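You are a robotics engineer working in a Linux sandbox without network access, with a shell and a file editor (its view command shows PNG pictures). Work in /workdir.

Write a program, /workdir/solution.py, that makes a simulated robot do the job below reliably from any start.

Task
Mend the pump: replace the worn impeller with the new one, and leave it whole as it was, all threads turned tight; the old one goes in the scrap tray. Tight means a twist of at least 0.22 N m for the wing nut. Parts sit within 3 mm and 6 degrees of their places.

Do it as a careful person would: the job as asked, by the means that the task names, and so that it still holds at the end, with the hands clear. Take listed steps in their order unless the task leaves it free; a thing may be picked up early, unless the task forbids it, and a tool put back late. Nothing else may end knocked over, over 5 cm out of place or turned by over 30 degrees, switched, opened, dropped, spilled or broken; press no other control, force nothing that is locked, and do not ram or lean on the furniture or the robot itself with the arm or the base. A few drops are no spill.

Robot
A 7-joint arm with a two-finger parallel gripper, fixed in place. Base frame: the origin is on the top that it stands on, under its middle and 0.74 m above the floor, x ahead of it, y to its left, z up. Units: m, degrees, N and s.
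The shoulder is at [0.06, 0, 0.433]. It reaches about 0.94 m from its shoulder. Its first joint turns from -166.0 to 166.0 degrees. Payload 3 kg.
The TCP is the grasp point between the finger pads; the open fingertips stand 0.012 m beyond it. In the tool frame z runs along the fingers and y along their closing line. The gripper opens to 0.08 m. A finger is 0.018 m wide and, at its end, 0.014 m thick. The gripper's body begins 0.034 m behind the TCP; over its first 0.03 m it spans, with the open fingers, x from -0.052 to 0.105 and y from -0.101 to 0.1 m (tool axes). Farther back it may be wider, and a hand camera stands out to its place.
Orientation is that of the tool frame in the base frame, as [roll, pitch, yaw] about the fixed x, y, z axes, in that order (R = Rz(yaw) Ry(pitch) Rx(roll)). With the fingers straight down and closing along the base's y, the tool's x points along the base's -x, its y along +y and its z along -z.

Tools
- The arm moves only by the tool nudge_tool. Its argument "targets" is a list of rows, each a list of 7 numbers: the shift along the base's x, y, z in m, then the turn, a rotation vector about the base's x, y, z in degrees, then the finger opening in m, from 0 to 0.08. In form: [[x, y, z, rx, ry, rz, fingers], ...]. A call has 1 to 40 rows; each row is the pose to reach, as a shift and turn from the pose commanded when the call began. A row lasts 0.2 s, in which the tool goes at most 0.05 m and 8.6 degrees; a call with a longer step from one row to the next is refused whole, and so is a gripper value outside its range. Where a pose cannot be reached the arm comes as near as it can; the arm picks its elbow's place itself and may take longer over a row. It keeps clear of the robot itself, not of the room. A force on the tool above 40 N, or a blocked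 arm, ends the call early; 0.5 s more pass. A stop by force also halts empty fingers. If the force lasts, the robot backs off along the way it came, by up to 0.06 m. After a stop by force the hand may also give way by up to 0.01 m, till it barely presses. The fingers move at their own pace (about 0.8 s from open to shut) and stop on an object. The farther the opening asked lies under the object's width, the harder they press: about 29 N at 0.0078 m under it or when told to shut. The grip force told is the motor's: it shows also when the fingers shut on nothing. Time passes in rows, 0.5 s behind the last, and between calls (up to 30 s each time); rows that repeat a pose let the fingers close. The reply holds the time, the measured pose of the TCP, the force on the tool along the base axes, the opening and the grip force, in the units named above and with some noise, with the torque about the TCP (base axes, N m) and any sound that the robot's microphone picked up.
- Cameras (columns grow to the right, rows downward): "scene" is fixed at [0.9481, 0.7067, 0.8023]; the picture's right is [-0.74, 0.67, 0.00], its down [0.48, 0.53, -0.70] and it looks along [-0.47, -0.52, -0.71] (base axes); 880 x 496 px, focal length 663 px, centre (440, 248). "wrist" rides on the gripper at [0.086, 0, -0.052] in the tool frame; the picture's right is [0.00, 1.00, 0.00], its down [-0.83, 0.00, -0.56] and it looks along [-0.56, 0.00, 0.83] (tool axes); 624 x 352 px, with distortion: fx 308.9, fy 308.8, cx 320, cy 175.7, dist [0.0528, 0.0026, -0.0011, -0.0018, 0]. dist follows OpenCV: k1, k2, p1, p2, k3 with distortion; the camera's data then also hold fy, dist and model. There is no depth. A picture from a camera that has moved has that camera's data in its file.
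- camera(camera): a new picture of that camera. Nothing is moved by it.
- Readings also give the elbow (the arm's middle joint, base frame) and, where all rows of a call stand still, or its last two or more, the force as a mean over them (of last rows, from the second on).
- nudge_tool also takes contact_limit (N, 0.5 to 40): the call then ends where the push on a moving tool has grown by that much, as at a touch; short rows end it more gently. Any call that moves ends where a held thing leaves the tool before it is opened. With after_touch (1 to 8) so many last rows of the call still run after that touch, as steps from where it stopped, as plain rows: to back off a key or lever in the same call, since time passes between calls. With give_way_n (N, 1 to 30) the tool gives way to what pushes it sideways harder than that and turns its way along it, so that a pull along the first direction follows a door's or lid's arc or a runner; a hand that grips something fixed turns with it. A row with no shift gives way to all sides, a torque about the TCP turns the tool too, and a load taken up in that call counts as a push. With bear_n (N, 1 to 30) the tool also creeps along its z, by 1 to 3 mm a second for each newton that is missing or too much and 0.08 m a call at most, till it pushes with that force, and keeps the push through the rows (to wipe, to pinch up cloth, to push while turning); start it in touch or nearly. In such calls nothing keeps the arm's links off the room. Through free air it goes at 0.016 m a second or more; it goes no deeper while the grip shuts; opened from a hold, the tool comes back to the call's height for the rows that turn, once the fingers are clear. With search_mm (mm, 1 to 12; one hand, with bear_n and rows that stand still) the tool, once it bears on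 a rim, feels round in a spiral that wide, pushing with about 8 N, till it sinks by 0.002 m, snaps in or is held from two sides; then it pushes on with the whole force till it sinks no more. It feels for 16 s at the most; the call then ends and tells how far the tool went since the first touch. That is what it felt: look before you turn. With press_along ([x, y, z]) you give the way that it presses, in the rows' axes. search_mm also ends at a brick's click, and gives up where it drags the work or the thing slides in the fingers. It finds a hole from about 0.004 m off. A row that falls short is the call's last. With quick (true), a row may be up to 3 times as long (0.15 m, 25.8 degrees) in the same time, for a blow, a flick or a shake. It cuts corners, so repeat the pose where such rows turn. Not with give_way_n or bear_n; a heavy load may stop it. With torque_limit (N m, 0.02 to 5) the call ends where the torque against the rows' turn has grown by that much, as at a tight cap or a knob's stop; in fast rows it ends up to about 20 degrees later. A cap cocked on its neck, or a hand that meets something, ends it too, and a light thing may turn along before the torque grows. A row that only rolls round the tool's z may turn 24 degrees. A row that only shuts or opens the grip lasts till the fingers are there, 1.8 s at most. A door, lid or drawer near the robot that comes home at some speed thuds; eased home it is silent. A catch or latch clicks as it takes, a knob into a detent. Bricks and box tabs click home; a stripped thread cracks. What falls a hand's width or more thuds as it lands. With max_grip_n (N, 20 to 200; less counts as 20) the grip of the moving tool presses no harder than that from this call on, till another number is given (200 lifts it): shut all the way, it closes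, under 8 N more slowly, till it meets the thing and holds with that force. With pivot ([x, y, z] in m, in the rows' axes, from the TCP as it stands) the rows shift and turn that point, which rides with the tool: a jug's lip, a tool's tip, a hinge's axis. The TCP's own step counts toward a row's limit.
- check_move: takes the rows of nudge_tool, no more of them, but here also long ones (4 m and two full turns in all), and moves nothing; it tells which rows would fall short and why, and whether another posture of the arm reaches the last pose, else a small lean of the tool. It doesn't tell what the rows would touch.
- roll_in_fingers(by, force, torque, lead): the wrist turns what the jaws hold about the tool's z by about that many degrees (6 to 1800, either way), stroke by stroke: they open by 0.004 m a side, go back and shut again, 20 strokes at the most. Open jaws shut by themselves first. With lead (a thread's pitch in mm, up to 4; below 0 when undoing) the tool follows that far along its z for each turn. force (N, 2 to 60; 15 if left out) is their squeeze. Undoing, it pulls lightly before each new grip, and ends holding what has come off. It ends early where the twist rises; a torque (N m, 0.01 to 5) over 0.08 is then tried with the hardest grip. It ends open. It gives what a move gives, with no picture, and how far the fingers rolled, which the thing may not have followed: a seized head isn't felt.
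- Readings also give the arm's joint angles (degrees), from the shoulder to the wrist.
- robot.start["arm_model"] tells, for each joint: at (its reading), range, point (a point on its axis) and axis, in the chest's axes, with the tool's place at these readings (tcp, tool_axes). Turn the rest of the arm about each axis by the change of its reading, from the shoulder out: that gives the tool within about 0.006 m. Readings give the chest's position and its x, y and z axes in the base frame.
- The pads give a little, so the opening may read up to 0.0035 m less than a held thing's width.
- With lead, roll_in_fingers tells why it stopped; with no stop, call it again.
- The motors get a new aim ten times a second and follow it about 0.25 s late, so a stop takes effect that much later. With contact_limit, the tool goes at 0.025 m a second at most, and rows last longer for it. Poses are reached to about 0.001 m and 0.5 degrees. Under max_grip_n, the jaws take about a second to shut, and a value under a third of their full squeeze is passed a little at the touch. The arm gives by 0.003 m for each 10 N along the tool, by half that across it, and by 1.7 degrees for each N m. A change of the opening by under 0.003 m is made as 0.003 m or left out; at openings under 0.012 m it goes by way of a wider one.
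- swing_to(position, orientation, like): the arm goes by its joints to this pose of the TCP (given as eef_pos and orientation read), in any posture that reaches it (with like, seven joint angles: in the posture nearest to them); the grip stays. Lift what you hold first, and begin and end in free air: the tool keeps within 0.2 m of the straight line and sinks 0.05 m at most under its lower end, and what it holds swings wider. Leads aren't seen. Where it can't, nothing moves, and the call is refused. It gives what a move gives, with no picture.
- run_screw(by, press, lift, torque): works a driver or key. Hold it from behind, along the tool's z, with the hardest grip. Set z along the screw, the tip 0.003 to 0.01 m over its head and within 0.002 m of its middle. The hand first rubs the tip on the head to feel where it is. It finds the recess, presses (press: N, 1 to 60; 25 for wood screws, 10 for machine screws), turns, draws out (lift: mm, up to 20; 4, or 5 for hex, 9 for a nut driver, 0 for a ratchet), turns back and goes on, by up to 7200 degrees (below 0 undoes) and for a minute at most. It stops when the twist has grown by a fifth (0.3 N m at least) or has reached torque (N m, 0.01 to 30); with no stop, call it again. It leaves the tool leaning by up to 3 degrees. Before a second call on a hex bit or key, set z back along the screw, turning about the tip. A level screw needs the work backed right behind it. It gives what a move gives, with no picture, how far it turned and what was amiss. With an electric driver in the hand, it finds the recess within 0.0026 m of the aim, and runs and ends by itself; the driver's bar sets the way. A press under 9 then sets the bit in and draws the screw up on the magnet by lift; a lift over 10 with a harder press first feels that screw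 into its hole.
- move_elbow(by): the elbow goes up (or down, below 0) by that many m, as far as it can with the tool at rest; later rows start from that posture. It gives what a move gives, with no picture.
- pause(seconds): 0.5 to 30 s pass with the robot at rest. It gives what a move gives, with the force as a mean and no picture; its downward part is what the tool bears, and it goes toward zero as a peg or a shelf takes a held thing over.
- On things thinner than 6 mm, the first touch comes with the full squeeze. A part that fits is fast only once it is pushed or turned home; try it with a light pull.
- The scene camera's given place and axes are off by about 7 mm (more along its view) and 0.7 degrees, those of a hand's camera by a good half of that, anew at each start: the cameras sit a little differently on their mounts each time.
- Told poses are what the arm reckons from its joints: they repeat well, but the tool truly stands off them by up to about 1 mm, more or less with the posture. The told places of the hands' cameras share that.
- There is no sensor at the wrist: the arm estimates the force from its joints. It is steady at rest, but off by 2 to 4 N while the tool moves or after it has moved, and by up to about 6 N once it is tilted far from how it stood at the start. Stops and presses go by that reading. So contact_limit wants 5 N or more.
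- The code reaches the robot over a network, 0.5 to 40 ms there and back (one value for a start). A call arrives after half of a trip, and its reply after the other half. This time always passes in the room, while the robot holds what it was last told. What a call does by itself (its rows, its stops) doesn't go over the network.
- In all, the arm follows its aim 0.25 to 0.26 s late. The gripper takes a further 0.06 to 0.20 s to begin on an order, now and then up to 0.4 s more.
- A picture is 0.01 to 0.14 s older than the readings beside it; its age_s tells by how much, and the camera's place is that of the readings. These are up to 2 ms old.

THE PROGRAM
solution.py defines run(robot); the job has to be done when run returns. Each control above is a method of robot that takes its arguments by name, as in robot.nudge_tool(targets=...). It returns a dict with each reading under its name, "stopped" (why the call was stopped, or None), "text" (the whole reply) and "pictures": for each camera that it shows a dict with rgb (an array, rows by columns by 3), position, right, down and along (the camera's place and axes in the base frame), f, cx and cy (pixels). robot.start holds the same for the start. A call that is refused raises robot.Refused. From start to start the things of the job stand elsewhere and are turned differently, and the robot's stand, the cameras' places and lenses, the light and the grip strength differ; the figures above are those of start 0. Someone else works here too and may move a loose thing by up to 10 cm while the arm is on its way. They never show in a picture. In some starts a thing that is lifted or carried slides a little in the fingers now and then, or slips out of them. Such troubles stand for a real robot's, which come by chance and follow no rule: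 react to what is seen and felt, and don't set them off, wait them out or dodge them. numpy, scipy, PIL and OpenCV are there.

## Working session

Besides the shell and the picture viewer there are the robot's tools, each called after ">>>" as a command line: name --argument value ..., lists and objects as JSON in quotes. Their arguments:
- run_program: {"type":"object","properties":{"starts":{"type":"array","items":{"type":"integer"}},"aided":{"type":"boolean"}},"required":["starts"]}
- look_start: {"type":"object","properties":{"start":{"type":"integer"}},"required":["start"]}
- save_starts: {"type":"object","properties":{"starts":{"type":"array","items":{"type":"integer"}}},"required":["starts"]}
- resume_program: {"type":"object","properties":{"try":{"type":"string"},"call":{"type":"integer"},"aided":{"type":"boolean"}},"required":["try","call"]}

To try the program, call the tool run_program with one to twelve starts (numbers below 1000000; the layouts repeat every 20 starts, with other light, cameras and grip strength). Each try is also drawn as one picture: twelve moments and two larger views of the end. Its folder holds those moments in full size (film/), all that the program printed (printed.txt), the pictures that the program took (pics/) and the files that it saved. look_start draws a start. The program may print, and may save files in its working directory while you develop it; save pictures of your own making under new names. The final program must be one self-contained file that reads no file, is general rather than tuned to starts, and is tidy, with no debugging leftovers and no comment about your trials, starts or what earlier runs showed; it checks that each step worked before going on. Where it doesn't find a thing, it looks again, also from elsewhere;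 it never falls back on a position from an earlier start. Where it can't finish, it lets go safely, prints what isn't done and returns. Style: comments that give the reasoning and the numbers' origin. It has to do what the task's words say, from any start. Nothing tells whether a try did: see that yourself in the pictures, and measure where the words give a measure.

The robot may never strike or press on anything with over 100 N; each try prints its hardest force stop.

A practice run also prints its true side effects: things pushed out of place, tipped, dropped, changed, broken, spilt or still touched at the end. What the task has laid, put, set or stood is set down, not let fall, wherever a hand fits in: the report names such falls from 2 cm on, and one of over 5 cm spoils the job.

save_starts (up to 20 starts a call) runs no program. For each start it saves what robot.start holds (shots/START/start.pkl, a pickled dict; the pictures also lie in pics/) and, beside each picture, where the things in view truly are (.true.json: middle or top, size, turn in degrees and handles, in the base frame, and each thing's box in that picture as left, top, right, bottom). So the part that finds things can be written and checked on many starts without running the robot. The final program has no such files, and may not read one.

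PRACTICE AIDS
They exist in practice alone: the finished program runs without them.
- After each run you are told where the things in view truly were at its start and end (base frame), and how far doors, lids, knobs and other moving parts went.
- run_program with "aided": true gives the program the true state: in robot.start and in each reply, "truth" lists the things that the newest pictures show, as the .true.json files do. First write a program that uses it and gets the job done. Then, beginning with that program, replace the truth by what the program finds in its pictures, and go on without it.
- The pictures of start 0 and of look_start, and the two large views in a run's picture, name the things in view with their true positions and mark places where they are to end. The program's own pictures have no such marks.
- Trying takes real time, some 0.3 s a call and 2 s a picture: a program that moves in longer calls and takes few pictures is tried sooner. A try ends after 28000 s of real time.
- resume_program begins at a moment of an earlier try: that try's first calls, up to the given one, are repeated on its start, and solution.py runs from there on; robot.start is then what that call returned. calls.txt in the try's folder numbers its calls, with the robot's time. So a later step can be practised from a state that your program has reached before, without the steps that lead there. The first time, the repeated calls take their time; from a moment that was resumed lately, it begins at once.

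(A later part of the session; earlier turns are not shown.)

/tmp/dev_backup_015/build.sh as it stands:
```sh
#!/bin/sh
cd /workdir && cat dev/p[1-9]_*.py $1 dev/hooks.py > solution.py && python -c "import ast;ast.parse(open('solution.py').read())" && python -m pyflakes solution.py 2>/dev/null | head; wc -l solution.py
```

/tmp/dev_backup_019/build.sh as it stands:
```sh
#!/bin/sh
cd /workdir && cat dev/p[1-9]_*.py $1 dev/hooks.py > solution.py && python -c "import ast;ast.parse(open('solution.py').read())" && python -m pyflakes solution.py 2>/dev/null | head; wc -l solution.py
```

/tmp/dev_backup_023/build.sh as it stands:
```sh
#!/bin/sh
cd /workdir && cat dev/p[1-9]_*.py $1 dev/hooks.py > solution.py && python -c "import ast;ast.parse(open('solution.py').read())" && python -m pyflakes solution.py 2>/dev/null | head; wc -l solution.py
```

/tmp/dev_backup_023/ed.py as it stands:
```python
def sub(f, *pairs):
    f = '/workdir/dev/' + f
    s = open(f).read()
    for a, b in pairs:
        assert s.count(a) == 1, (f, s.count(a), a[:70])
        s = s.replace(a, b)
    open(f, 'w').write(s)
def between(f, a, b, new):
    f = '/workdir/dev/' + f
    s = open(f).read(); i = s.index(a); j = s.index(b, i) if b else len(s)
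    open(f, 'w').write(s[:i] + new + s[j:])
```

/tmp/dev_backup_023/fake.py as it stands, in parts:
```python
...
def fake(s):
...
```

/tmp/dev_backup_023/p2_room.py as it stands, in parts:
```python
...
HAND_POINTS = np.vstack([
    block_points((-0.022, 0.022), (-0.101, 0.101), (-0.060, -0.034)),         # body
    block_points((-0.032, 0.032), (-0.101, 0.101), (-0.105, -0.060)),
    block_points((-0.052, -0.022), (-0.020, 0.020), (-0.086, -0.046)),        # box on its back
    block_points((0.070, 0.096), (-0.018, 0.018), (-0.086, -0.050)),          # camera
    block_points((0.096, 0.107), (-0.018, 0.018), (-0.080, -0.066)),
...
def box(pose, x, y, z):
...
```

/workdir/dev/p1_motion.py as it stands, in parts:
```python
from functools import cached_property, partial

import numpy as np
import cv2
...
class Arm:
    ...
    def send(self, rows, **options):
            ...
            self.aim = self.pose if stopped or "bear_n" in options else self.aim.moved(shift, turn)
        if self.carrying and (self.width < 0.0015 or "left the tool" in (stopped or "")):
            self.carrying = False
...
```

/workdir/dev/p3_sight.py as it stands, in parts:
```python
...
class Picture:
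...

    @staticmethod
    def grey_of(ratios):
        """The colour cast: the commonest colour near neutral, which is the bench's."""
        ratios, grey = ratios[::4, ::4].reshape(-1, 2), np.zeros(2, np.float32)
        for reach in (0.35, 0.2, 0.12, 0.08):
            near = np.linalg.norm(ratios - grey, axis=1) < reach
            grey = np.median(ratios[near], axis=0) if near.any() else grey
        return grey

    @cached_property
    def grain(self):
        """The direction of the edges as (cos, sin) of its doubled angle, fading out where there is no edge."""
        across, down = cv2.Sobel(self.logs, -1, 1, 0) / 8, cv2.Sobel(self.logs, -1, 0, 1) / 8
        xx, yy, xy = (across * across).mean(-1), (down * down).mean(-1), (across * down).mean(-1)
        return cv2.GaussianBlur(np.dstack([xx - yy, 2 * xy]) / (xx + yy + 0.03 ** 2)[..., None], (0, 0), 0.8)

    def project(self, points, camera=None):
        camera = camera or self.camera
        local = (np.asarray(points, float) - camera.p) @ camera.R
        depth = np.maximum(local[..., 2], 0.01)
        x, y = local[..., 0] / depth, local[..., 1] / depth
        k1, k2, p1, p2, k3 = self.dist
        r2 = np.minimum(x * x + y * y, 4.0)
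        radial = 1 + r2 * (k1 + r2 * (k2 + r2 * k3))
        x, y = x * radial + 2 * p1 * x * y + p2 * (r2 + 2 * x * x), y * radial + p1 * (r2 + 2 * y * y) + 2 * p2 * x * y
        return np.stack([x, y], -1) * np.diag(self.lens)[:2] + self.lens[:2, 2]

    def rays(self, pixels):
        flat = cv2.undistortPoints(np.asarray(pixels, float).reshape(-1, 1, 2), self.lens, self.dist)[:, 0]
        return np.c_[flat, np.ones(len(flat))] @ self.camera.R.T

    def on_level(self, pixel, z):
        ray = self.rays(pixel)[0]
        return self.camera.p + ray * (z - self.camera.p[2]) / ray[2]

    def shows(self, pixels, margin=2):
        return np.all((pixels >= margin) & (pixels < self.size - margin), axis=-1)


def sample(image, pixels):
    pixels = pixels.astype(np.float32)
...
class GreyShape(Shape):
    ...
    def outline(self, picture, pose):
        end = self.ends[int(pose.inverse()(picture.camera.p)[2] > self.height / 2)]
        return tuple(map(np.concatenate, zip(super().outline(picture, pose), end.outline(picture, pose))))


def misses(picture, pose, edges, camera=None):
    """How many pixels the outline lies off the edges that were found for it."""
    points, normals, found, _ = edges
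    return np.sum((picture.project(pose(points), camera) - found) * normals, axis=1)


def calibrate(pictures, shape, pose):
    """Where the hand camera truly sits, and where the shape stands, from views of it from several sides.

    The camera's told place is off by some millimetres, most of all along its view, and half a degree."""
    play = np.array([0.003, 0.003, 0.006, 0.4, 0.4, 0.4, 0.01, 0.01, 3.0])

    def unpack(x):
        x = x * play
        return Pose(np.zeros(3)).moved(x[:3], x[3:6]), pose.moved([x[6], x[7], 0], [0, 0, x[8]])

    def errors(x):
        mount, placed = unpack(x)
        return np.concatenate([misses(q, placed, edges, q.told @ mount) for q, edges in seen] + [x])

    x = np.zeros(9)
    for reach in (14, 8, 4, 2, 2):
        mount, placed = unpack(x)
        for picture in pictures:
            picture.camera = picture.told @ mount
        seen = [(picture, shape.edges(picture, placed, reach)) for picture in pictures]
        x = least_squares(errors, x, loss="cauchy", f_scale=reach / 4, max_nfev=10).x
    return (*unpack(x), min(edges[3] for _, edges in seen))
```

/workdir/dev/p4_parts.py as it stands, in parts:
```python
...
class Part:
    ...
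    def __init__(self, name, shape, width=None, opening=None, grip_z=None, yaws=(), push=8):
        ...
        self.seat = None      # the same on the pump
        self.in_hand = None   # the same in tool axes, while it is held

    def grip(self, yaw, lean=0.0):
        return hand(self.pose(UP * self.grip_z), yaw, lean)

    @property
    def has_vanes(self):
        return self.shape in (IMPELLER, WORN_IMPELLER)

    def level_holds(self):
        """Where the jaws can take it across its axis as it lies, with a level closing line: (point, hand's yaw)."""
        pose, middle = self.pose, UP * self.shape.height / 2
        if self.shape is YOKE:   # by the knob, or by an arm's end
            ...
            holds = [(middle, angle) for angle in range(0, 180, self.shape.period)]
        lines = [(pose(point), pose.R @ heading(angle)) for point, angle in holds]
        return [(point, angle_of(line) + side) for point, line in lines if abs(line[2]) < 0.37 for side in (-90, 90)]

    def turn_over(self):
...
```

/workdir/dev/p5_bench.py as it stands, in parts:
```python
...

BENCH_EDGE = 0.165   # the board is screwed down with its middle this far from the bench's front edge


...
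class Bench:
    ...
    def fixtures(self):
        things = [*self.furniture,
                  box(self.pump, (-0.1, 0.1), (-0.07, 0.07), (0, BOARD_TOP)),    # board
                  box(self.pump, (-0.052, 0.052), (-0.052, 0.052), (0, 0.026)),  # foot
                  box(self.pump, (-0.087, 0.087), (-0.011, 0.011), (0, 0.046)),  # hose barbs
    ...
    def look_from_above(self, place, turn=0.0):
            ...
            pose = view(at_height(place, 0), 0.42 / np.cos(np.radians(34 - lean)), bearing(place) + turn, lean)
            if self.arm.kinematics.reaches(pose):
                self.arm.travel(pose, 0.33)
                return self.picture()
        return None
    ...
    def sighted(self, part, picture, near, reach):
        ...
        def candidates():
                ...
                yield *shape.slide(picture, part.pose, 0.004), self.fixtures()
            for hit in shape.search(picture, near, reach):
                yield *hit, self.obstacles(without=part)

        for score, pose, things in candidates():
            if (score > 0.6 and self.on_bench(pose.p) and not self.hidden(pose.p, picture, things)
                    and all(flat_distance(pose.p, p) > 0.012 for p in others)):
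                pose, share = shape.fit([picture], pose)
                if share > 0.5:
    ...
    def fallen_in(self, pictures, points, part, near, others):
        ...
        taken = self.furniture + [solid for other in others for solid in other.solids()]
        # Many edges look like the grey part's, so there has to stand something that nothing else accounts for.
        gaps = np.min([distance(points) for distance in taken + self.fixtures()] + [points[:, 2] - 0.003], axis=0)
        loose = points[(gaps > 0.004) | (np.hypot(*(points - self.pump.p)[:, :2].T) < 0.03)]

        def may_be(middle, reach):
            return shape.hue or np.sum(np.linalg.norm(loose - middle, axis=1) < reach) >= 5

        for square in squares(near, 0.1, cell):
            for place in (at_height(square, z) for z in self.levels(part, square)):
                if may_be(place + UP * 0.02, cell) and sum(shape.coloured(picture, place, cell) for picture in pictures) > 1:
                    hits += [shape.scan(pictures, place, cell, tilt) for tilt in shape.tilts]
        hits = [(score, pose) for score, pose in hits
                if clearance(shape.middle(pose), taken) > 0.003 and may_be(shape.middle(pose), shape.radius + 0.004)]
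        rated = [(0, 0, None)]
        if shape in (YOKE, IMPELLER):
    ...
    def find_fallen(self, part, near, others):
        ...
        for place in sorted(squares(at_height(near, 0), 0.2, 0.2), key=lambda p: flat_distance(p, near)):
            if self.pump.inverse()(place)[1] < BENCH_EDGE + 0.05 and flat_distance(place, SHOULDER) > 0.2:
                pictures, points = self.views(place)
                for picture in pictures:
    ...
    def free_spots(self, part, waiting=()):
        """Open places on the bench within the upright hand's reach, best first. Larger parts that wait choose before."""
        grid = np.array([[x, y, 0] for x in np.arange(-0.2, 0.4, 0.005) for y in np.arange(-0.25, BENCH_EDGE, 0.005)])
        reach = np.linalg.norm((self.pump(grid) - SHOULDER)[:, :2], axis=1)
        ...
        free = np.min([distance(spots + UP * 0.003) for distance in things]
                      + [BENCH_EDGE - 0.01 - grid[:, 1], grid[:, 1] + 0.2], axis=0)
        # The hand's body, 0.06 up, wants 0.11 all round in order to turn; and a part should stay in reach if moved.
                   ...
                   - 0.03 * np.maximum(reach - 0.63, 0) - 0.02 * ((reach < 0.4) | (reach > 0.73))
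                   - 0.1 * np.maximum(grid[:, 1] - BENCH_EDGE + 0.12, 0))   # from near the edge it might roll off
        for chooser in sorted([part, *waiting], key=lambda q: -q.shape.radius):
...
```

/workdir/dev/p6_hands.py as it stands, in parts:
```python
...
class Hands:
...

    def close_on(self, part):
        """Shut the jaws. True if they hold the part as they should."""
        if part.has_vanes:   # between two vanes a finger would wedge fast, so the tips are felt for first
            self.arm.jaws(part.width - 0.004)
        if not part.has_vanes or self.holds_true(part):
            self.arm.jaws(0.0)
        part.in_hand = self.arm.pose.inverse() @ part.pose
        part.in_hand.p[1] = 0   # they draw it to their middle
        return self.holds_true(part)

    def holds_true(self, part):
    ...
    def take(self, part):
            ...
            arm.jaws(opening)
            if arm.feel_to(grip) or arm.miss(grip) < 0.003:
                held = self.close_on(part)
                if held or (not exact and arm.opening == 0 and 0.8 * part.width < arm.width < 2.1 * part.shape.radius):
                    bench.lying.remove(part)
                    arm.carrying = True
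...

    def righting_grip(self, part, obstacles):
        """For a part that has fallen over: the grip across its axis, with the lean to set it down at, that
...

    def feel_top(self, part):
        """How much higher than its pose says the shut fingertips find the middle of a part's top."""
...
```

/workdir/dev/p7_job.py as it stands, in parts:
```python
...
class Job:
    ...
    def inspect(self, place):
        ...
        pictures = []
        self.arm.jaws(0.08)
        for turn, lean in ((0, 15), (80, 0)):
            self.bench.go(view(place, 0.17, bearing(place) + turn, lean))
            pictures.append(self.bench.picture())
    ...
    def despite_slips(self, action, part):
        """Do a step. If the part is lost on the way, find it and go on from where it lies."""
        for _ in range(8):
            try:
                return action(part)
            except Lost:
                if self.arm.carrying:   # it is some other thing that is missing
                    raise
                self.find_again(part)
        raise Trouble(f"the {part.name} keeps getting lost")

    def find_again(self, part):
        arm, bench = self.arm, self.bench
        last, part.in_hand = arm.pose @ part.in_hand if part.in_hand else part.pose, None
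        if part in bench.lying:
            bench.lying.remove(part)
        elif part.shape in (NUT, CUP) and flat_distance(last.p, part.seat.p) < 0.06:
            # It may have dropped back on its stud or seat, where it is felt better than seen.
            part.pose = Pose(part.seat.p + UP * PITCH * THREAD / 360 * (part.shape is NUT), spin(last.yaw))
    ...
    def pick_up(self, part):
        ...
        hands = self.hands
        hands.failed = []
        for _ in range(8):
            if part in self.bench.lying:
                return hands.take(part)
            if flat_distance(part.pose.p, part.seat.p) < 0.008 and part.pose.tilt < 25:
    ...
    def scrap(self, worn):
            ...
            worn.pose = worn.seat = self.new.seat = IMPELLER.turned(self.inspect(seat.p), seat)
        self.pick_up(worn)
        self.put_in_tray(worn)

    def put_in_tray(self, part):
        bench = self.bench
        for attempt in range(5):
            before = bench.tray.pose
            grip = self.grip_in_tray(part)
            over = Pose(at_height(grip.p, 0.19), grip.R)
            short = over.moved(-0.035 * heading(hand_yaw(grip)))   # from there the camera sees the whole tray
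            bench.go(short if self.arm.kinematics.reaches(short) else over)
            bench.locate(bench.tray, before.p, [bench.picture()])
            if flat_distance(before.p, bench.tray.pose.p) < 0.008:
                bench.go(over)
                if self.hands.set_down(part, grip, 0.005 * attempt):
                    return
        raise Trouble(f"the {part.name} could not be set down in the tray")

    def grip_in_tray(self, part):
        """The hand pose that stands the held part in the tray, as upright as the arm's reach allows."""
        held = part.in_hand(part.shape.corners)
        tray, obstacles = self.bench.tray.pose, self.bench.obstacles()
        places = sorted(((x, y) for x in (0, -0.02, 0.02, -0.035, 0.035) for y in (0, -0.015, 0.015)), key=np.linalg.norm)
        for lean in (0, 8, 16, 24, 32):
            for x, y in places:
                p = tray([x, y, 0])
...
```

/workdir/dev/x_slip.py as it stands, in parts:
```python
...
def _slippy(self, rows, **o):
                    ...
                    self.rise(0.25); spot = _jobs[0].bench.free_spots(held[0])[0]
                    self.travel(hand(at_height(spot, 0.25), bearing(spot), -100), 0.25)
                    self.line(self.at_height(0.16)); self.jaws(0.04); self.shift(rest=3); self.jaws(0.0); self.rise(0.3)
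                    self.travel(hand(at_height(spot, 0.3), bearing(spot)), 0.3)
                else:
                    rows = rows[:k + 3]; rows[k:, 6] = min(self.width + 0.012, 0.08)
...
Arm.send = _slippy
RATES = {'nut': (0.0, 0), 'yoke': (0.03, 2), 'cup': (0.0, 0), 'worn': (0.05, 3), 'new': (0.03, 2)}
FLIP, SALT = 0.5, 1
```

View /tmp/shelf.png

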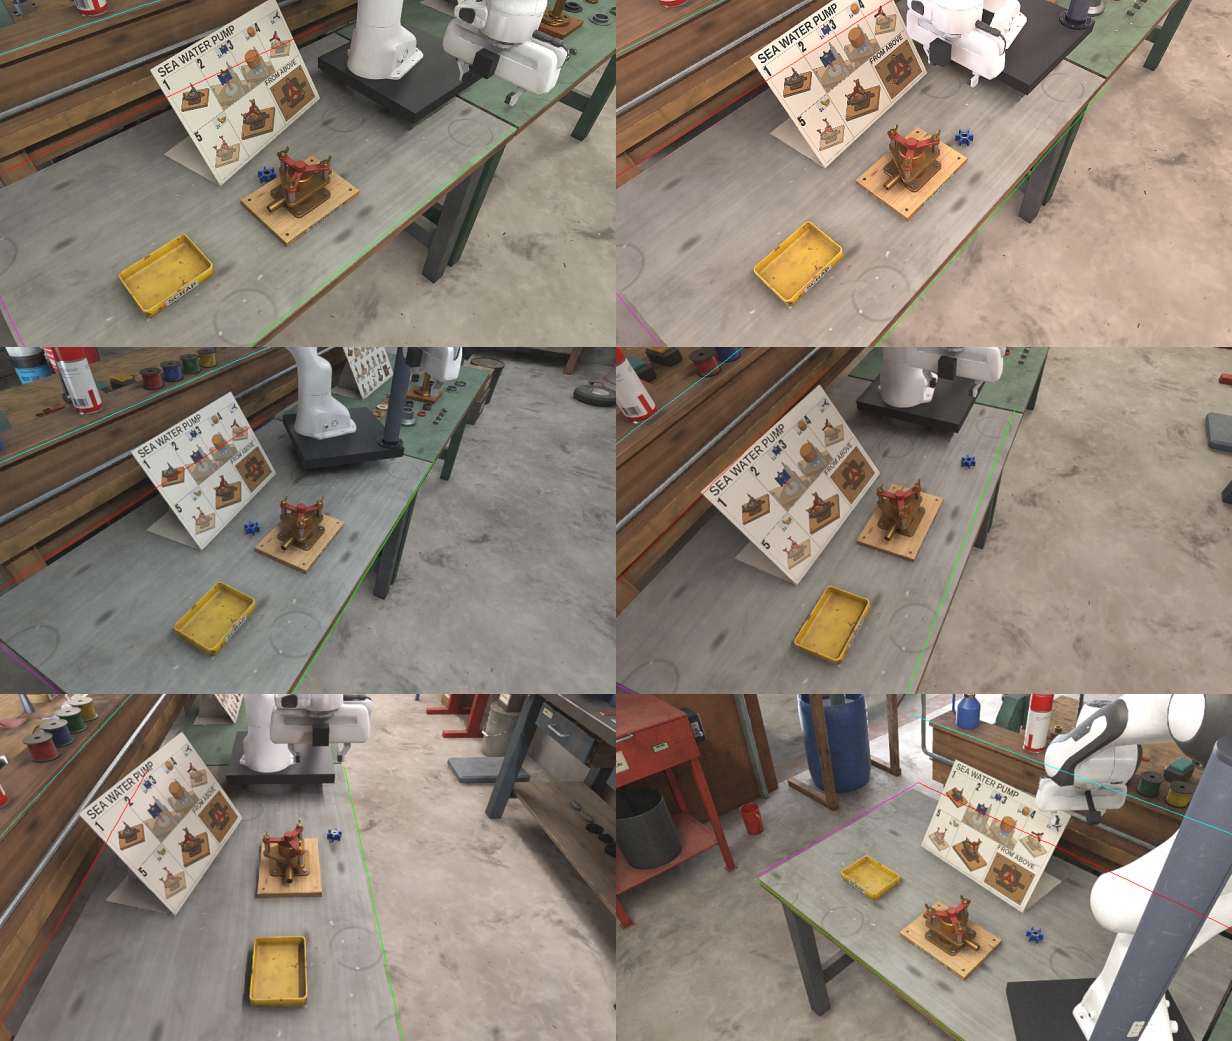

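```bash
cd /workdir; rm -rf /tmp/dev_backup_025; cp -r dev /tmp/dev_backup_025; cat > /tmp/e1.py <<'EOF'
exec(open('/workdir/dev/ed.py').read())
sub('p1_motion.py',
("        if self.carrying and (self.width < 0.0015 or \"left the tool\" in (stopped or \"\")):",
 "        if self.carrying and (self.width < self.opening + 0.0015 or \"left the tool\" in (stopped or \"\")):"))

sub('p3_sight.py',
('''        return tuple(map(np.concatenate, zip(super().outline(picture, pose), end.outline(picture, pose))))
''','''        return tuple(map(np.concatenate, zip(super().outline(picture, pose), end.outline(picture, pose))))

    def cloud(self, pictures, points):
        """The densest cluster of the shape's size among those points in space that have no colour."""
        if len(points):
            greys = [sample(cv2.blur(self.likeness(q), (5, 5)), q.project(points)[None])[0] for q in pictures]
            points = points[np.median(greys, axis=0) > 0.3]
        if len(points):
            near = np.linalg.norm(points[:, None] - points, axis=-1) < self.radius + 0.003
            middle = points[near[np.argmax(near.sum(1))]].mean(0)
            points = points[np.linalg.norm(points - middle, axis=1) < self.radius + 0.008]
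        return points

    def laid_into(self, pictures, cloud):
        """The pose, at any tilt, that takes in the most of a cloud of points and runs along the most edges."""
        def filled(pose, shifts=np.zeros((1, 3))):
            x, y, z = np.moveaxis(pose.inverse()(cloud - shifts[:, None]), -1, 0)
            inside = (np.hypot(x, y) < self.radius + 0.002) & (z > -0.002) & (z < self.height + 0.002)
            return inside.mean(1) ** 2

        steps, top, hits = np.arange(-9, 10) * 0.0017, np.percentile(cloud[:, 2], 90), []
        shifts = np.array([[x, y, z] for x in steps for y in steps for z in (0, 0.003)])
        for tilt, count in ((0, 1), (18, 8), (36, 14), (54, 18), (72, 20), (90, 24)):   # the axis in steps of about 18
            for yaw, roll in product(np.arange(count) * 360 / count, np.arange(0, self.period, 15)):
                pose = self.resting(at_height(cloud.mean(0), 0), yaw, tilt) @ Pose(np.zeros(3), spin(roll))
                heights = pose(self.corners)[:, 2]
                pose = pose.moved(UP * max(top - heights.max(), -heights.min()))
                likely = shifts[np.argsort(-filled(pose, shifts))[:150]]
                scores = self.agreement(pictures, pose, likely) * filled(pose, likely)
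                hits.append((scores.max(), pose.moved(likely[np.argmax(scores)])))
        settled = (self.settle(pictures, pose) for _, pose in best_first(hits)[:6])
        return best_first((score * filled(pose)[0], pose) for score, pose in settled)[0][1]
'''))
sub('p1_motion.py',("from functools import cached_property, partial\n","from functools import cached_property, partial\nfrom itertools import product\n"))

sub('p4_parts.py',
('''        self.in_hand = None   # the same in tool axes, while it is held
''','''        self.in_hand = None   # the same in tool axes, while it is held
        self.searches = 0     # how often it had to be looked for after a fall
'''),
('''        """Where the jaws can take it across its axis as it lies, with a level closing line: (point, hand's yaw)."""
''','''        """Where the jaws can take it as it lies, with a level closing line: (point, hand's yaw, opening)."""
'''),
('''        lines = [(pose(point), pose.R @ heading(angle)) for point, angle in holds]
        return [(point, angle_of(line) + side) for point, line in lines if abs(line[2]) < 0.37 for side in (-90, 90)]
''','''        lines = [(pose(point), pose.R @ heading(angle), self.opening) for point, angle in holds]
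        if self.has_vanes and not self.may_wedge:   # between the tips too
            lines.append((pose(middle), np.cross(pose.R[:, 2], UP), self.opening))
        if self.has_vanes or self.shape is CUP:     # by its two ends
            lines.append((pose(middle), pose.R[:, 2], self.shape.height + 0.016))
        return [(point, angle_of(line) + side, opening)
                for point, line, opening in lines if abs(line[2]) < 0.37 for side in (-90, 90)]
'''),
('''    def level_holds(self):
''','''    @property
    def may_wedge(self):
        """The gap between two vanes is just a finger wide, so a finger sticks fast in it unless they stand aslant."""
        return self.has_vanes and self.pose.tilt < 40

    def level_holds(self):
'''))

sub('p5_bench.py',
("BENCH_EDGE = 0.165   # the board is screwed down with its middle this far from the bench's front edge\n",
 "# The board is screwed down along the bench. From its middle, as measured in the scene pictures, it is at least\n"
 "# this far to the front edge, and to the shelf that overhangs the back.\n"
 "BENCH_EDGE, SHELF_EDGE = 0.19, -0.45\n"),
('''        things = [*self.furniture,
''','''        things = [*self.furniture,
                  box(self.pump, (-1, 1), (-1, SHELF_EDGE), (0, 0.6)),           # shelf
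'''),
('''            if self.arm.kinematics.reaches(pose):
                self.arm.travel(pose, 0.33)
''','''            if self.arm.kinematics.reaches(pose) and (self.pump is None or room(pose, 0.08, self.fixtures()) > 0.015):
                self.arm.travel(pose, 0.33)
'''),
('''            for hit in shape.search(picture, near, reach):
                yield *hit, self.obstacles(without=part)

        for score, pose, things in candidates():
            if (score > 0.6 and self.on_bench(pose.p) and not self.hidden(pose.p, picture, things)
                    and all(flat_distance(pose.p, p) > 0.012 for p in others)):
''','''            for score, pose in shape.search(picture, near, reach):
                if self.on_bench(pose.p):
                    yield score, pose, self.obstacles(without=part)

        for score, pose, things in candidates():
            if (score > 0.6 and not self.hidden(pose.p, picture, things)
                    and all(flat_distance(pose.p, p) > 0.012 for p in others)):
'''),
('''        # Many edges look like the grey part's, so there has to stand something that nothing else accounts for.
        gaps = np.min([distance(points) for distance in taken + self.fixtures()] + [points[:, 2] - 0.003], axis=0)
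        loose = points[(gaps > 0.004) | (np.hypot(*(points - self.pump.p)[:, :2].T) < 0.03)]

        def may_be(middle, reach):
            return shape.hue or np.sum(np.linalg.norm(loose - middle, axis=1) < reach) >= 5

        for square in squares(near, 0.1, cell):
            for place in (at_height(square, z) for z in self.levels(part, square)):
                if may_be(place + UP * 0.02, cell) and sum(shape.coloured(picture, place, cell) for picture in pictures) > 1:
                    hits += [shape.scan(pictures, place, cell, tilt) for tilt in shape.tilts]
        hits = [(score, pose) for score, pose in hits
                if clearance(shape.middle(pose), taken) > 0.003 and may_be(shape.middle(pose), shape.radius + 0.004)]
''','''        if shape is WORN_IMPELLER:
            # Many edges look like the grey part's, so it is sought among the points that nothing else accounts for.
            # It gives 25 of them or more, and clutter up to 17.
            gaps = np.min([distance(points) for distance in taken + self.fixtures()] + [points[:, 2] - 0.003], axis=0)
            on_shaft = (np.hypot(*(points - self.pump.p)[:, :2].T) < 0.035) & (points[:, 2] > IMPELLER_SEAT + 0.004)
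            cloud = shape.cloud(pictures, points[(gaps > 0.004) | on_shaft])
            return (len(cloud) / 60, shape.laid_into(pictures, cloud)) if len(cloud) > 20 else (0, None)
        for square in squares(near, 0.1, cell):
            for place in (at_height(square, z) for z in self.levels(part, square)):
                if sum(shape.coloured(picture, place, cell) for picture in pictures) > 1:
                    hits += [shape.scan(pictures, place, cell, tilt) for tilt in shape.tilts]
        hits = [(score, pose) for score, pose in hits if clearance(shape.middle(pose), taken) > 0.003]
'''),
('''        self.arm.jaws(0.08)
        hits = [(0.3, None)]
''','''        self.arm.rise(TRAVEL_Z)
        self.arm.jaws(0.08)
        hits = [(0.3, None)]
'''),
('''            if self.pump.inverse()(place)[1] < BENCH_EDGE + 0.05 and flat_distance(place, SHOULDER) > 0.2:
''','''            if SHELF_EDGE + 0.1 < self.pump.inverse()(place)[1] < BENCH_EDGE + 0.1 and flat_distance(place, SHOULDER) > 0.2:
'''),
("for y in np.arange(-0.25, BENCH_EDGE, 0.005)])","for y in np.arange(-0.25, BENCH_EDGE - 0.025, 0.005)])"),
("[BENCH_EDGE - 0.01 - grid[:, 1], grid[:, 1] + 0.2]","[BENCH_EDGE - 0.035 - grid[:, 1], grid[:, 1] + 0.2]"),
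("grid[:, 1] - BENCH_EDGE + 0.12, 0))","grid[:, 1] - BENCH_EDGE + 0.145, 0))"))

sub('p6_hands.py',
('''    def close_on(self, part):
        """Shut the jaws. True if they hold the part as they should."""
        if part.has_vanes:   # between two vanes a finger would wedge fast, so the tips are felt for first
            self.arm.jaws(part.width - 0.004)
        if not part.has_vanes or self.holds_true(part):
            self.arm.jaws(0.0)
        part.in_hand = self.arm.pose.inverse() @ part.pose
        part.in_hand.p[1] = 0   # they draw it to their middle
        return self.holds_true(part)
''','''    def close_on(self, part, exact=True):
        """Shut the jaws. True if they hold the part by its flats or, where that isn't asked, at all."""
        arm = self.arm
        if part.may_wedge:   # the vanes' tips are felt for first, and squeezed fully only if they lie true
            arm.jaws(part.width - 0.005)
        if not part.may_wedge or (exact and self.holds_true(part)):
            arm.jaws(0.0)
        part.in_hand = arm.pose.inverse() @ part.pose
        part.in_hand.p[1] -= part.shape.middle(part.in_hand)[1]   # they draw it to their middle
        return self.holds_true(part) if exact else arm.width > arm.opening + 0.0025
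'''),
('''            if arm.feel_to(grip) or arm.miss(grip) < 0.003:
                held = self.close_on(part)
                if held or (not exact and arm.opening == 0 and 0.8 * part.width < arm.width < 2.1 * part.shape.radius):
''','''            if arm.feel_to(grip) or arm.miss(grip) < 0.003:
                if self.close_on(part, exact) and 0.8 * part.width < arm.width < 2.1 * part.shape.radius:
'''))
between('p6_hands.py','    def righting_grip(','    def feel_top(','''    @staticmethod
    def righting_lean(part, grip):
        """The lean at which to set down a part that was taken so, and how ill that serves: best it stands up,
        next best it lies on its side for another go. The worn impeller may stay as it is."""
        if part.shape is WORN_IMPELLER:
            return 0.0, hand_lean(grip)
        in_hand, rated = grip.inverse() @ part.pose, [(1000.0, hand_lean(grip))]
        for lean in range(-80, 81, 2):
            down = standing(hand(np.zeros(3), 0, lean), in_hand(part.shape.corners))
            if down(HAND_POINTS)[:, 2].min() > 0.0015:
                tilt = (down @ in_hand).tilt
                off = max(tilt, 20) if tilt < part.topple else 90 + abs(tilt - part.shape.tilts[1])
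                rated.append((off + 0.03 * abs(lean), lean))
        return min(rated)

    def righting_grips(self, part, obstacles):
        """For a part that has fallen over: (rating, grip, opening, lean to set it down at).
        Where no grip has room, a finger may have to push it aside a little."""
        floor = part.pose(part.shape.corners)[:, 2].min()
        for (point, yaw, opening), lean in product(part.level_holds(), range(-40, 57, 4)):   # further, the body meets the bench
            dip = FINGERTIP * np.cos(np.radians(lean)) + 0.009 * abs(np.sin(np.radians(lean)))
            grip = hand(at_height(point, max(point[2], floor + dip + 0.001)), yaw, lean)
            gap = room(grip, opening, obstacles)
            if self.untried(grip) and gap > -0.004 and self.reaches(grip) and self.reaches(grip.moved(UP * HOVER)):
                off, then = self.righting_lean(part, grip)
                effort = 0.03 * abs(lean) + 200 * np.linalg.norm(point - part.shape.middle(part.pose))
                yield 500 * min(gap, 0.005) - 200 * (gap < 0.001) - off - effort, grip, opening, then

    def grab(self, part):
        """Take hold of a fallen part as it lies. Returns the lean to set it down at, or None if the jaws missed it."""
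        arm = self.arm
        obstacles = self.bench.obstacles(without=part) + (part.arms() if part.shape is YOKE else [])
        grips = best_first(self.righting_grips(part, obstacles)) if part.pose.tilt > 20 else []
        if grips:
            _, grip, opening, lean = grips[0]
        else:
            grip, opening = self.any_grip(part, obstacles)
            lean = hand_lean(grip)
        arm.jaws(opening)
        self.bench.go(grip.moved(UP * HOVER))
        if (arm.feel_to(grip) or arm.miss(grip) < 0.006) and self.close_on(part, exact=False):
            arm.carrying = True
            return lean
        part.in_hand = None
        self.failed.append(grip)
        arm.jaws(opening)
        arm.rise(grip.p[2] + HOVER)
        return None

''')

sub('p7_job.py',
('''        for _ in range(8):
            try:
                return action(part)
''','''        while True:
            try:
                return action(part)
'''),
('''                self.find_again(part)
        raise Trouble(f"the {part.name} keeps getting lost")
''','''                self.find_again(part)
'''),
('''        arm, bench = self.arm, self.bench
        last, part.in_hand = arm.pose @ part.in_hand if part.in_hand else part.pose, None
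''','''        arm, bench = self.arm, self.bench
        last, part.in_hand = arm.pose @ part.in_hand if part.in_hand else part.pose, None
        part.searches += 1
        if part.searches > 20:   # to stand it up after a fall takes two to four
            raise Trouble(f"the {part.name} has fallen and can't be taken up")
'''),
('''        hands.failed = []
        for _ in range(8):
            if part in self.bench.lying:
''','''        hands.failed = []
        while True:
            if part in self.bench.lying:
'''),
('''            self.find_again(part)
        raise Trouble(f"the {part.name} has fallen and can't be stood up")
''','''            self.find_again(part)
'''),
('''        self.pick_up(worn)
        self.put_in_tray(worn)

    def put_in_tray(self, part):
        bench = self.bench
        for attempt in range(5):
            before = bench.tray.pose
            grip = self.grip_in_tray(part)
            over = Pose(at_height(grip.p, 0.19), grip.R)
            short = over.moved(-0.035 * heading(hand_yaw(grip)))   # from there the camera sees the whole tray
            bench.go(short if self.arm.kinematics.reaches(short) else over)
            bench.locate(bench.tray, before.p, [bench.picture()])
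            if flat_distance(before.p, bench.tray.pose.p) < 0.008:
                bench.go(over)
                if self.hands.set_down(part, grip, 0.005 * attempt):
                    return
''','''        self.pick_up(worn)
        self.put_in_tray(worn)
        if worn.shape.slide(self.look_into_tray(self.arm.aim), worn.pose, 0.02)[0] < 0.4:
            self.find_again(worn)
            if np.any(np.abs(bench.tray.pose.inverse()(worn.shape.middle(worn.pose))) > (0.07, 0.05, 0.03)):
                raise Lost("the worn impeller is not in the tray")

    def look_into_tray(self, grip):
        """A picture from over this hand pose, and if the arm allows a little short of it, to see the whole tray."""
        over = Pose(at_height(grip.p, 0.19), grip.R)
        short = over.moved(-0.035 * heading(hand_yaw(grip)))
        self.bench.go(short if self.arm.kinematics.reaches(short) else over)
        return self.bench.picture()

    def put_in_tray(self, part):
        bench = self.bench
        for attempt in range(5):
            before = bench.tray.pose
            grip = self.grip_in_tray(part)
            bench.locate(bench.tray, before.p, [self.look_into_tray(grip)])
            if flat_distance(before.p, bench.tray.pose.p) < 0.008:
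                bench.go(Pose(at_height(grip.p, 0.19), grip.R))
                if self.hands.set_down(part, grip, 0.005 * attempt):
                    return
'''))
EOF
python /tmp/e1.py && sed -i 's/^FLIP, SALT.*/FLIP, SALT = 0.0, 2/' dev/x_slip.py && cat >> dev/hooks.py <<'EOF'
_slide = Shape.slide
def _sl(self, picture, pose, reach):
    r = _slide(self, picture, pose, reach)
    if self is WORN_IMPELLER: log('   >> worn slide', round(r[0], 2), _pp(pose), _pp(r[1]))
    return r
Shape.slide = _sl
EOF
dev/build.sh dev/x_slip.py; cat dev/lib.py | head -40
```

```text
1917 solution.py
import glob, os, pickle, json
for _f in sorted(glob.glob('/workdir/dev/p[1-9]_*.py')): exec(compile(open(_f).read(), _f, 'exec'))
def load(f): return pickle.load(open(f, 'rb'))
def tr(d, name): return [t for t in d['truth'] if t['name'] == name]
def true_pump(truth):
    c = [t for t in truth if t['name'] == 'impeller cup'][0]
    return Pose(at_height(c['centre'], 0), spin(c['yaw'] - 180))
def draw(pic, items, sc=3, crop=None):
    im = cv2.resize(np.ascontiguousarray(pic.rgb[..., ::-1]), None, fx=sc, fy=sc, interpolation=cv2.INTER_CUBIC)
    allp = []
    for shape, pose in items:
        pts, _ = shape.outline(pic, pose); uv = (pic.project(pose(pts)) + 0.5) * sc - 0.5; allp.append(uv)
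        for u in uv: cv2.circle(im, tuple(np.round(u).astype(int)), 1, (0, 255, 0), -1)
        for u in (shape.edges(pic, pose, 2)[2] + 0.5) * sc - 0.5: cv2.circle(im, tuple(np.round(u).astype(int)), 1, (255, 0, 255), -1)
    if crop:
        c = np.vstack(allp); c = (c.min(0) + c.max(0)) / 2 if len(c) else np.array(im.shape[1::-1]) / 2
        im = cv2.getRectSubPix(im, (crop, crop), tuple(map(float, np.round(c))))
    return im
def sheet(ims, cols, out='/tmp/m1.png'):
    h = max(i.shape[0] for i in ims); w = max(i.shape[1] for i in ims); rows = (len(ims) + cols - 1) // cols
    W = np.zeros((rows * h, cols * w, 3), np.uint8)
    for k, i in enumerate(ims): W[k // cols * h:k // cols * h + i.shape[0], k % cols * w:k % cols * w + i.shape[1]] = i
    cv2.imwrite(out, W)
def cal010(s):
    d=load(f'/workdir/runs/010_start{s}/over0.pkl'); P=true_pump(d['truth']); pic=Picture(d['pic'])
    pics=[pic]+[Picture(load(f'/workdir/runs/010_start{s}/cal{k}.pkl')['pic'],white=pic.white) for k in range(4)]
    q0,_=YOKE.fit(pics[:1],Pose(at_height(P.p,0.093),spin(P.yaw+30)))
    m,q,qual=calibrate(pics,YOKE,q0)
    return m,pic.white,P,q,pics
def survey_of(run):
    fs=sorted(glob.glob(f'/workdir/runs/{run}/c*.pkl')); ds=[load(f) for f in fs[:14]]
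    k=[i for i,d in enumerate(ds) if 'survey' in d['where'] and 'find_pump' not in d['where']][:9]
    P=true_pump(ds[k[0]]['truth']); w=Picture(ds[0]['pic']).white
    pics=[Picture(ds[i]['pic'],white=w) for i in k]
    q0,_=YOKE.fit(pics[:4],Pose(at_height(P.p,0.093),spin(P.yaw+30)))
    m,q,share=calibrate(pics,YOKE,q0)
    return m,w,P,q,pics,[ds[i] for i in k],share
```

```bash
cd /workdir; cat > /tmp/t17.py <<'EOF'
exec(open('/workdir/dev/ev2.py').read())
if sys.argv[1]=='a':
  for s in range(20):
    j=fake(s); b=j.bench; out=[]
    for place in (b.tray.pose.p,j.new.pose.p):
        for lean in (34,20,0,-10):
            pose=view(at_height(place,0),0.42/np.cos(np.radians(34-lean)),bearing(place),lean)
            if j.arm.kinematics.reaches(pose): out.append('%d:%.0f'%(lean,1000*room(pose,0.08,b.fixtures()))); break
    print(s,out,end='; ')
else:
  for g in pick('25_0 459','25_0 714','25_1 490','25_1 519','25_12 440','25_12 523','25_12 591','25_17 401','25_3 440','25_3 639','25_4 446','25_6 459','25_6 606','25_8 398'):
    j,b,P,part,pics,pairs,others=setup(g); pts=np.vstack([stereo_points(*p) for p in pairs]); t=time.time()
    s,part.pose=b.fallen_in(pics,pts,part,g['place'],others)
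    if part.pose is None: print(tag(g),'none'); continue
    if part.pose.tilt>90: part.turn_over()
    obs=b.obstacles(without=part); grips=best_first(j.hands.righting_grips(part,obs)) if part.pose.tilt>20 else []
    try:
        if grips: _,grip,op,lean=grips[0]
        else: grip,op=j.hands.any_grip(part,obs)
        d='%s op %.0f lean %.0f turn %.0f room %.1f'%('right' if grips else 'any',op*1000,hand_lean(grip),wrist_turn(grip),1000*room(grip,op,obs))
    except Trouble as e: d=str(e)
    print(tag(g),'%.2f'%s,mm(part.shape.middle(part.pose)-g['true']['centre']),'t%.0f/%s'%(part.pose.tilt,g['true']['tilt']),'at',mm(P.inverse()(g['true']['centre'])),d,'%.0fs'%(time.time()-t))
EOF
python /tmp/t17.py a & python /tmp/t17.py b > /tmp/t17b.txt 2>&1; wait; echo; cat /tmp/t17b.txt
```

```text
0 ['0:193', '34:136']; 1 ['20:298', '34:221']; 2 ['20:289', '34:222']; 3 ['20:295', '34:131']; 4 ['20:250', '34:198']; 5 ['20:243', '34:220']; 6 ['0:244', '34:153']; 7 ['0:243', '34:206']; 8 ['0:242', '34:211']; 9 ['0:226', '34:150']; 10 ['0:211', '34:209']; 11 ['0:193', '34:237']; 12 ['0:244', '34:116']; 13 ['20:298', '34:207']; 14 ['20:295', '34:249']; 15 ['0:211', '34:210']; 16 ['20:295', '34:194']; 17 ['0:244', '34:103']; 18 ['20:293', '34:224']; 19 ['20:213', '34:217']; 
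25_0 459 1.20 [-1,0,0] t45/47 at [9,-1,89] right op 54 lean 0 turn 154 room -3.0 15s
25_0 714 0.65 [-1,0,0] t47/47 at [9,-1,89] right op 54 lean 0 turn 154 room -3.3 14s
25_1 490 0.57 [0,0,0] t90/90 at [313,-31,25] right op 54 lean 0 turn -88 room 11.1 15s
25_1 519 0.82 [0,0,0] t59/54 at [274,-24,26] right op 54 lean 20 turn 183 room 2.2 14s
25_12 440 0.88 [-1,0,1] t3/0 at [60,-128,10] any op 50 lean 0 turn -95 room 12.1 14s
25_12 523 0.70 [0,2,2] t72/90 at [49,-151,21] right op 54 lean 12 turn 131 room 0.3 12s
25_12 591 0.80 [0,0,-1] t89/90 at [39,-166,21] any op 50 lean 24 turn 100 room 10.3 16s
25_17 401 1.07 [0,0,0] t62/60 at [223,-20,23] right op 54 lean 0 turn 128 room -0.1 13s
25_3 440 0.95 [-1,0,1] t3/0 at [157,-203,10] any op 50 lean 12 turn 62 room 17.6 13s
25_3 639 1.03 [0,0,0] t16/16 at [168,-194,15] any op 50 lean 12 turn 51 room 14.2 13s
25_4 446 0.75 [-2,0,2] t6/0 at [235,-146,10] any op 50 lean 0 turn 189 room 4.6 14s
25_6 459 0.72 [0,1,0] t90/90 at [230,8,21] right op 36 lean 0 turn -35 room 2.4 15s
25_6 606 0.77 [0,0,0] t90/90 at [242,0,21] right op 54 lean 0 turn 6 room -1.4 14s
25_8 398 1.23 [1,0,0] t16/18 at [24,-10,75] any op 50 lean 0 turn 137 room -1.4 16s
```

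```bash
cd /workdir; cat > /tmp/e2.py <<'EOF'
exec(open('/workdir/dev/ed.py').read())
between('p6_hands.py','    def righting_grips(','    def grab(','''    def righting_grips(self, part, obstacles):
        """For a part that has fallen over: (rating, grip, opening, lean to set it down at).
        In a corner the jaws may have to take it askew, or a finger has to push it aside a little."""
        floor = part.pose(part.shape.corners)[:, 2].min()
        leans = range(-40, 57, 4)   # further, the hand's body meets the bench
        for (point, yaw, opening), lean, askew in product(part.level_holds(), leans, (0, 28, -28)):
            dip = FINGERTIP * np.cos(np.radians(lean)) + 0.009 * abs(np.sin(np.radians(lean)))
            grip = hand(at_height(point, max(point[2], floor + dip + 0.001)), yaw + askew, lean)
            gap = room(grip, opening, obstacles)
            if self.untried(grip) and gap > -0.004 and self.reaches(grip) and self.reaches(grip.moved(UP * HOVER)):
                off, then = (150.0, lean) if askew else self.righting_lean(part, grip)
                effort = 0.03 * abs(lean) + 200 * np.linalg.norm(point - part.shape.middle(part.pose))
                yield 500 * min(gap, 0.005) - 200 * (gap < 0.001) - off - effort, grip, opening, then

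''')
sub('x_slip.py',("""                    self.travel(hand(at_height(spot, 0.25), bearing(spot), -100), 0.25)
                    self.line(self.at_height(0.16)); self.jaws(0.04); self.shift(rest=3); self.jaws(0.0); self.rise(0.3)
                    self.travel(hand(at_height(spot, 0.3), bearing(spot)), 0.3)
""","""                    b = bearing(spot)
                    self.travel(hand(at_height(spot, 0.25), b + 180), 0.25)
                    q = next(q for l in (115, 105, 95, 85, 75, 60, 40) for q in [hand(at_height(spot, 0.25), b + 180, l)] if self.kinematics.reaches(q))
                    self.line(q); self.jaws(0.04); self.shift(rest=3); self.jaws(0.0)
                    self.line(hand(at_height(spot, 0.25), b + 180))
"""),
("RATES = {'nut': (0.0, 0), 'yoke': (0.03, 2), 'cup': (0.0, 0), 'worn': (0.05, 3), 'new': (0.03, 2)}","RATES = {'nut': (0.0, 0), 'yoke': (0.03, 1), 'cup': (0.0, 0), 'worn': (0.05, 1), 'new': (0.03, 1)}"),
("FLIP, SALT = 0.0, 2","FLIP, SALT = 0.5, 2"))
EOF
python /tmp/e2.py; dev/build.sh dev/x_slip.py; cat > /tmp/t18.py <<'EOF'
exec(open('/workdir/dev/fake.py').read())
for s in (0,1,2,3,4,5,7,9):
    j=fake(s); j.yoke.pose=j.bench.pump; spot=j.bench.free_spots(j.yoke)[0]; b=bearing(spot)
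    print(s,round(flat_distance(spot,SHOULDER),2),[l for l in (115, 105, 95, 85, 75, 60, 40) if j.arm.kinematics.reaches(hand(at_height(spot, 0.25), b + 180, l))],[l for l in (115, 105, 95, 85, 75, 60, 40) if j.arm.kinematics.reaches(hand(at_height(spot, 0.25), b, -l))])
EOF
python /tmp/t18.py; sed -i "s/pick('25_0 459'.*):/pick('25_12 591','25_6 606','25_17 401','25_12 523'):/" /tmp/t17.py; python /tmp/t17.py b
```

```text
1920 solution.py
0 0.61 [] []
1 0.61 [] []
2 0.61 [] []
3 0.56 [] []
4 0.6 [] []
5 0.61 [] []
7 0.62 [] []
9 0.63 [] []
25_12 523 0.70 [0,2,2] t72/90 at [49,-151,21] right op 54 lean 0 turn -76 room 14.5 13s
25_12 591 0.80 [0,0,-1] t89/90 at [39,-166,21] right op 36 lean -8 turn -82 room 5.9 15s
25_17 401 1.07 [0,0,0] t62/60 at [223,-20,23] right op 54 lean 0 turn 157 room 8.7 15s
25_6 606 0.77 [0,0,0] t90/90 at [242,0,21] right op 54 lean 0 turn 6 room -1.4 15s
```

```bash
cd /workdir; cat > /tmp/t18.py <<'EOF'
exec(open('/workdir/dev/fake.py').read())
for s in (0,1,3,9):
    j=fake(s); j.yoke.pose=j.bench.pump; spot=j.bench.free_spots(j.yoke)[0]; b=bearing(spot)
    print(s,np.round(j.bench.pump.inverse()(spot),2),[[l for l in (115, 105, 95, 85, 75, 60, 40) if j.arm.kinematics.reaches(hand(at_height(spot, 0.25), b + t, l))] for t in (0,45,90,-45)])
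EOF
python /tmp/t18.py
```

```text
0 [ 0.18 -0.06  0.  ] [[40], [60, 40], [115, 105, 95, 85, 75, 60, 40], [60, 40]]
1 [ 0.19 -0.12  0.  ] [[40], [60, 40], [115, 105, 95, 85, 75, 60, 40], [60, 40]]
3 [ 0.19 -0.12  0.  ] [[60, 40], [115, 105, 95, 85, 75, 60, 40], [115, 105, 95, 85, 75, 60, 40], [115, 105, 95, 85, 75, 60, 40]]
9 [ 0.19 -0.1   0.  ] [[40], [60, 40], [115, 105, 95, 85, 75, 60, 40], [60, 40]]
```

```bash
cd /workdir; sed -i 's/b + 180/b + 90/g; s/(115, 105, 95, 85, 75, 60, 40)/(110, 100, 90, 75, 60, 40)/' dev/x_slip.py; dev/build.sh dev/x_slip.py
```

```text
1920 solution.py
```

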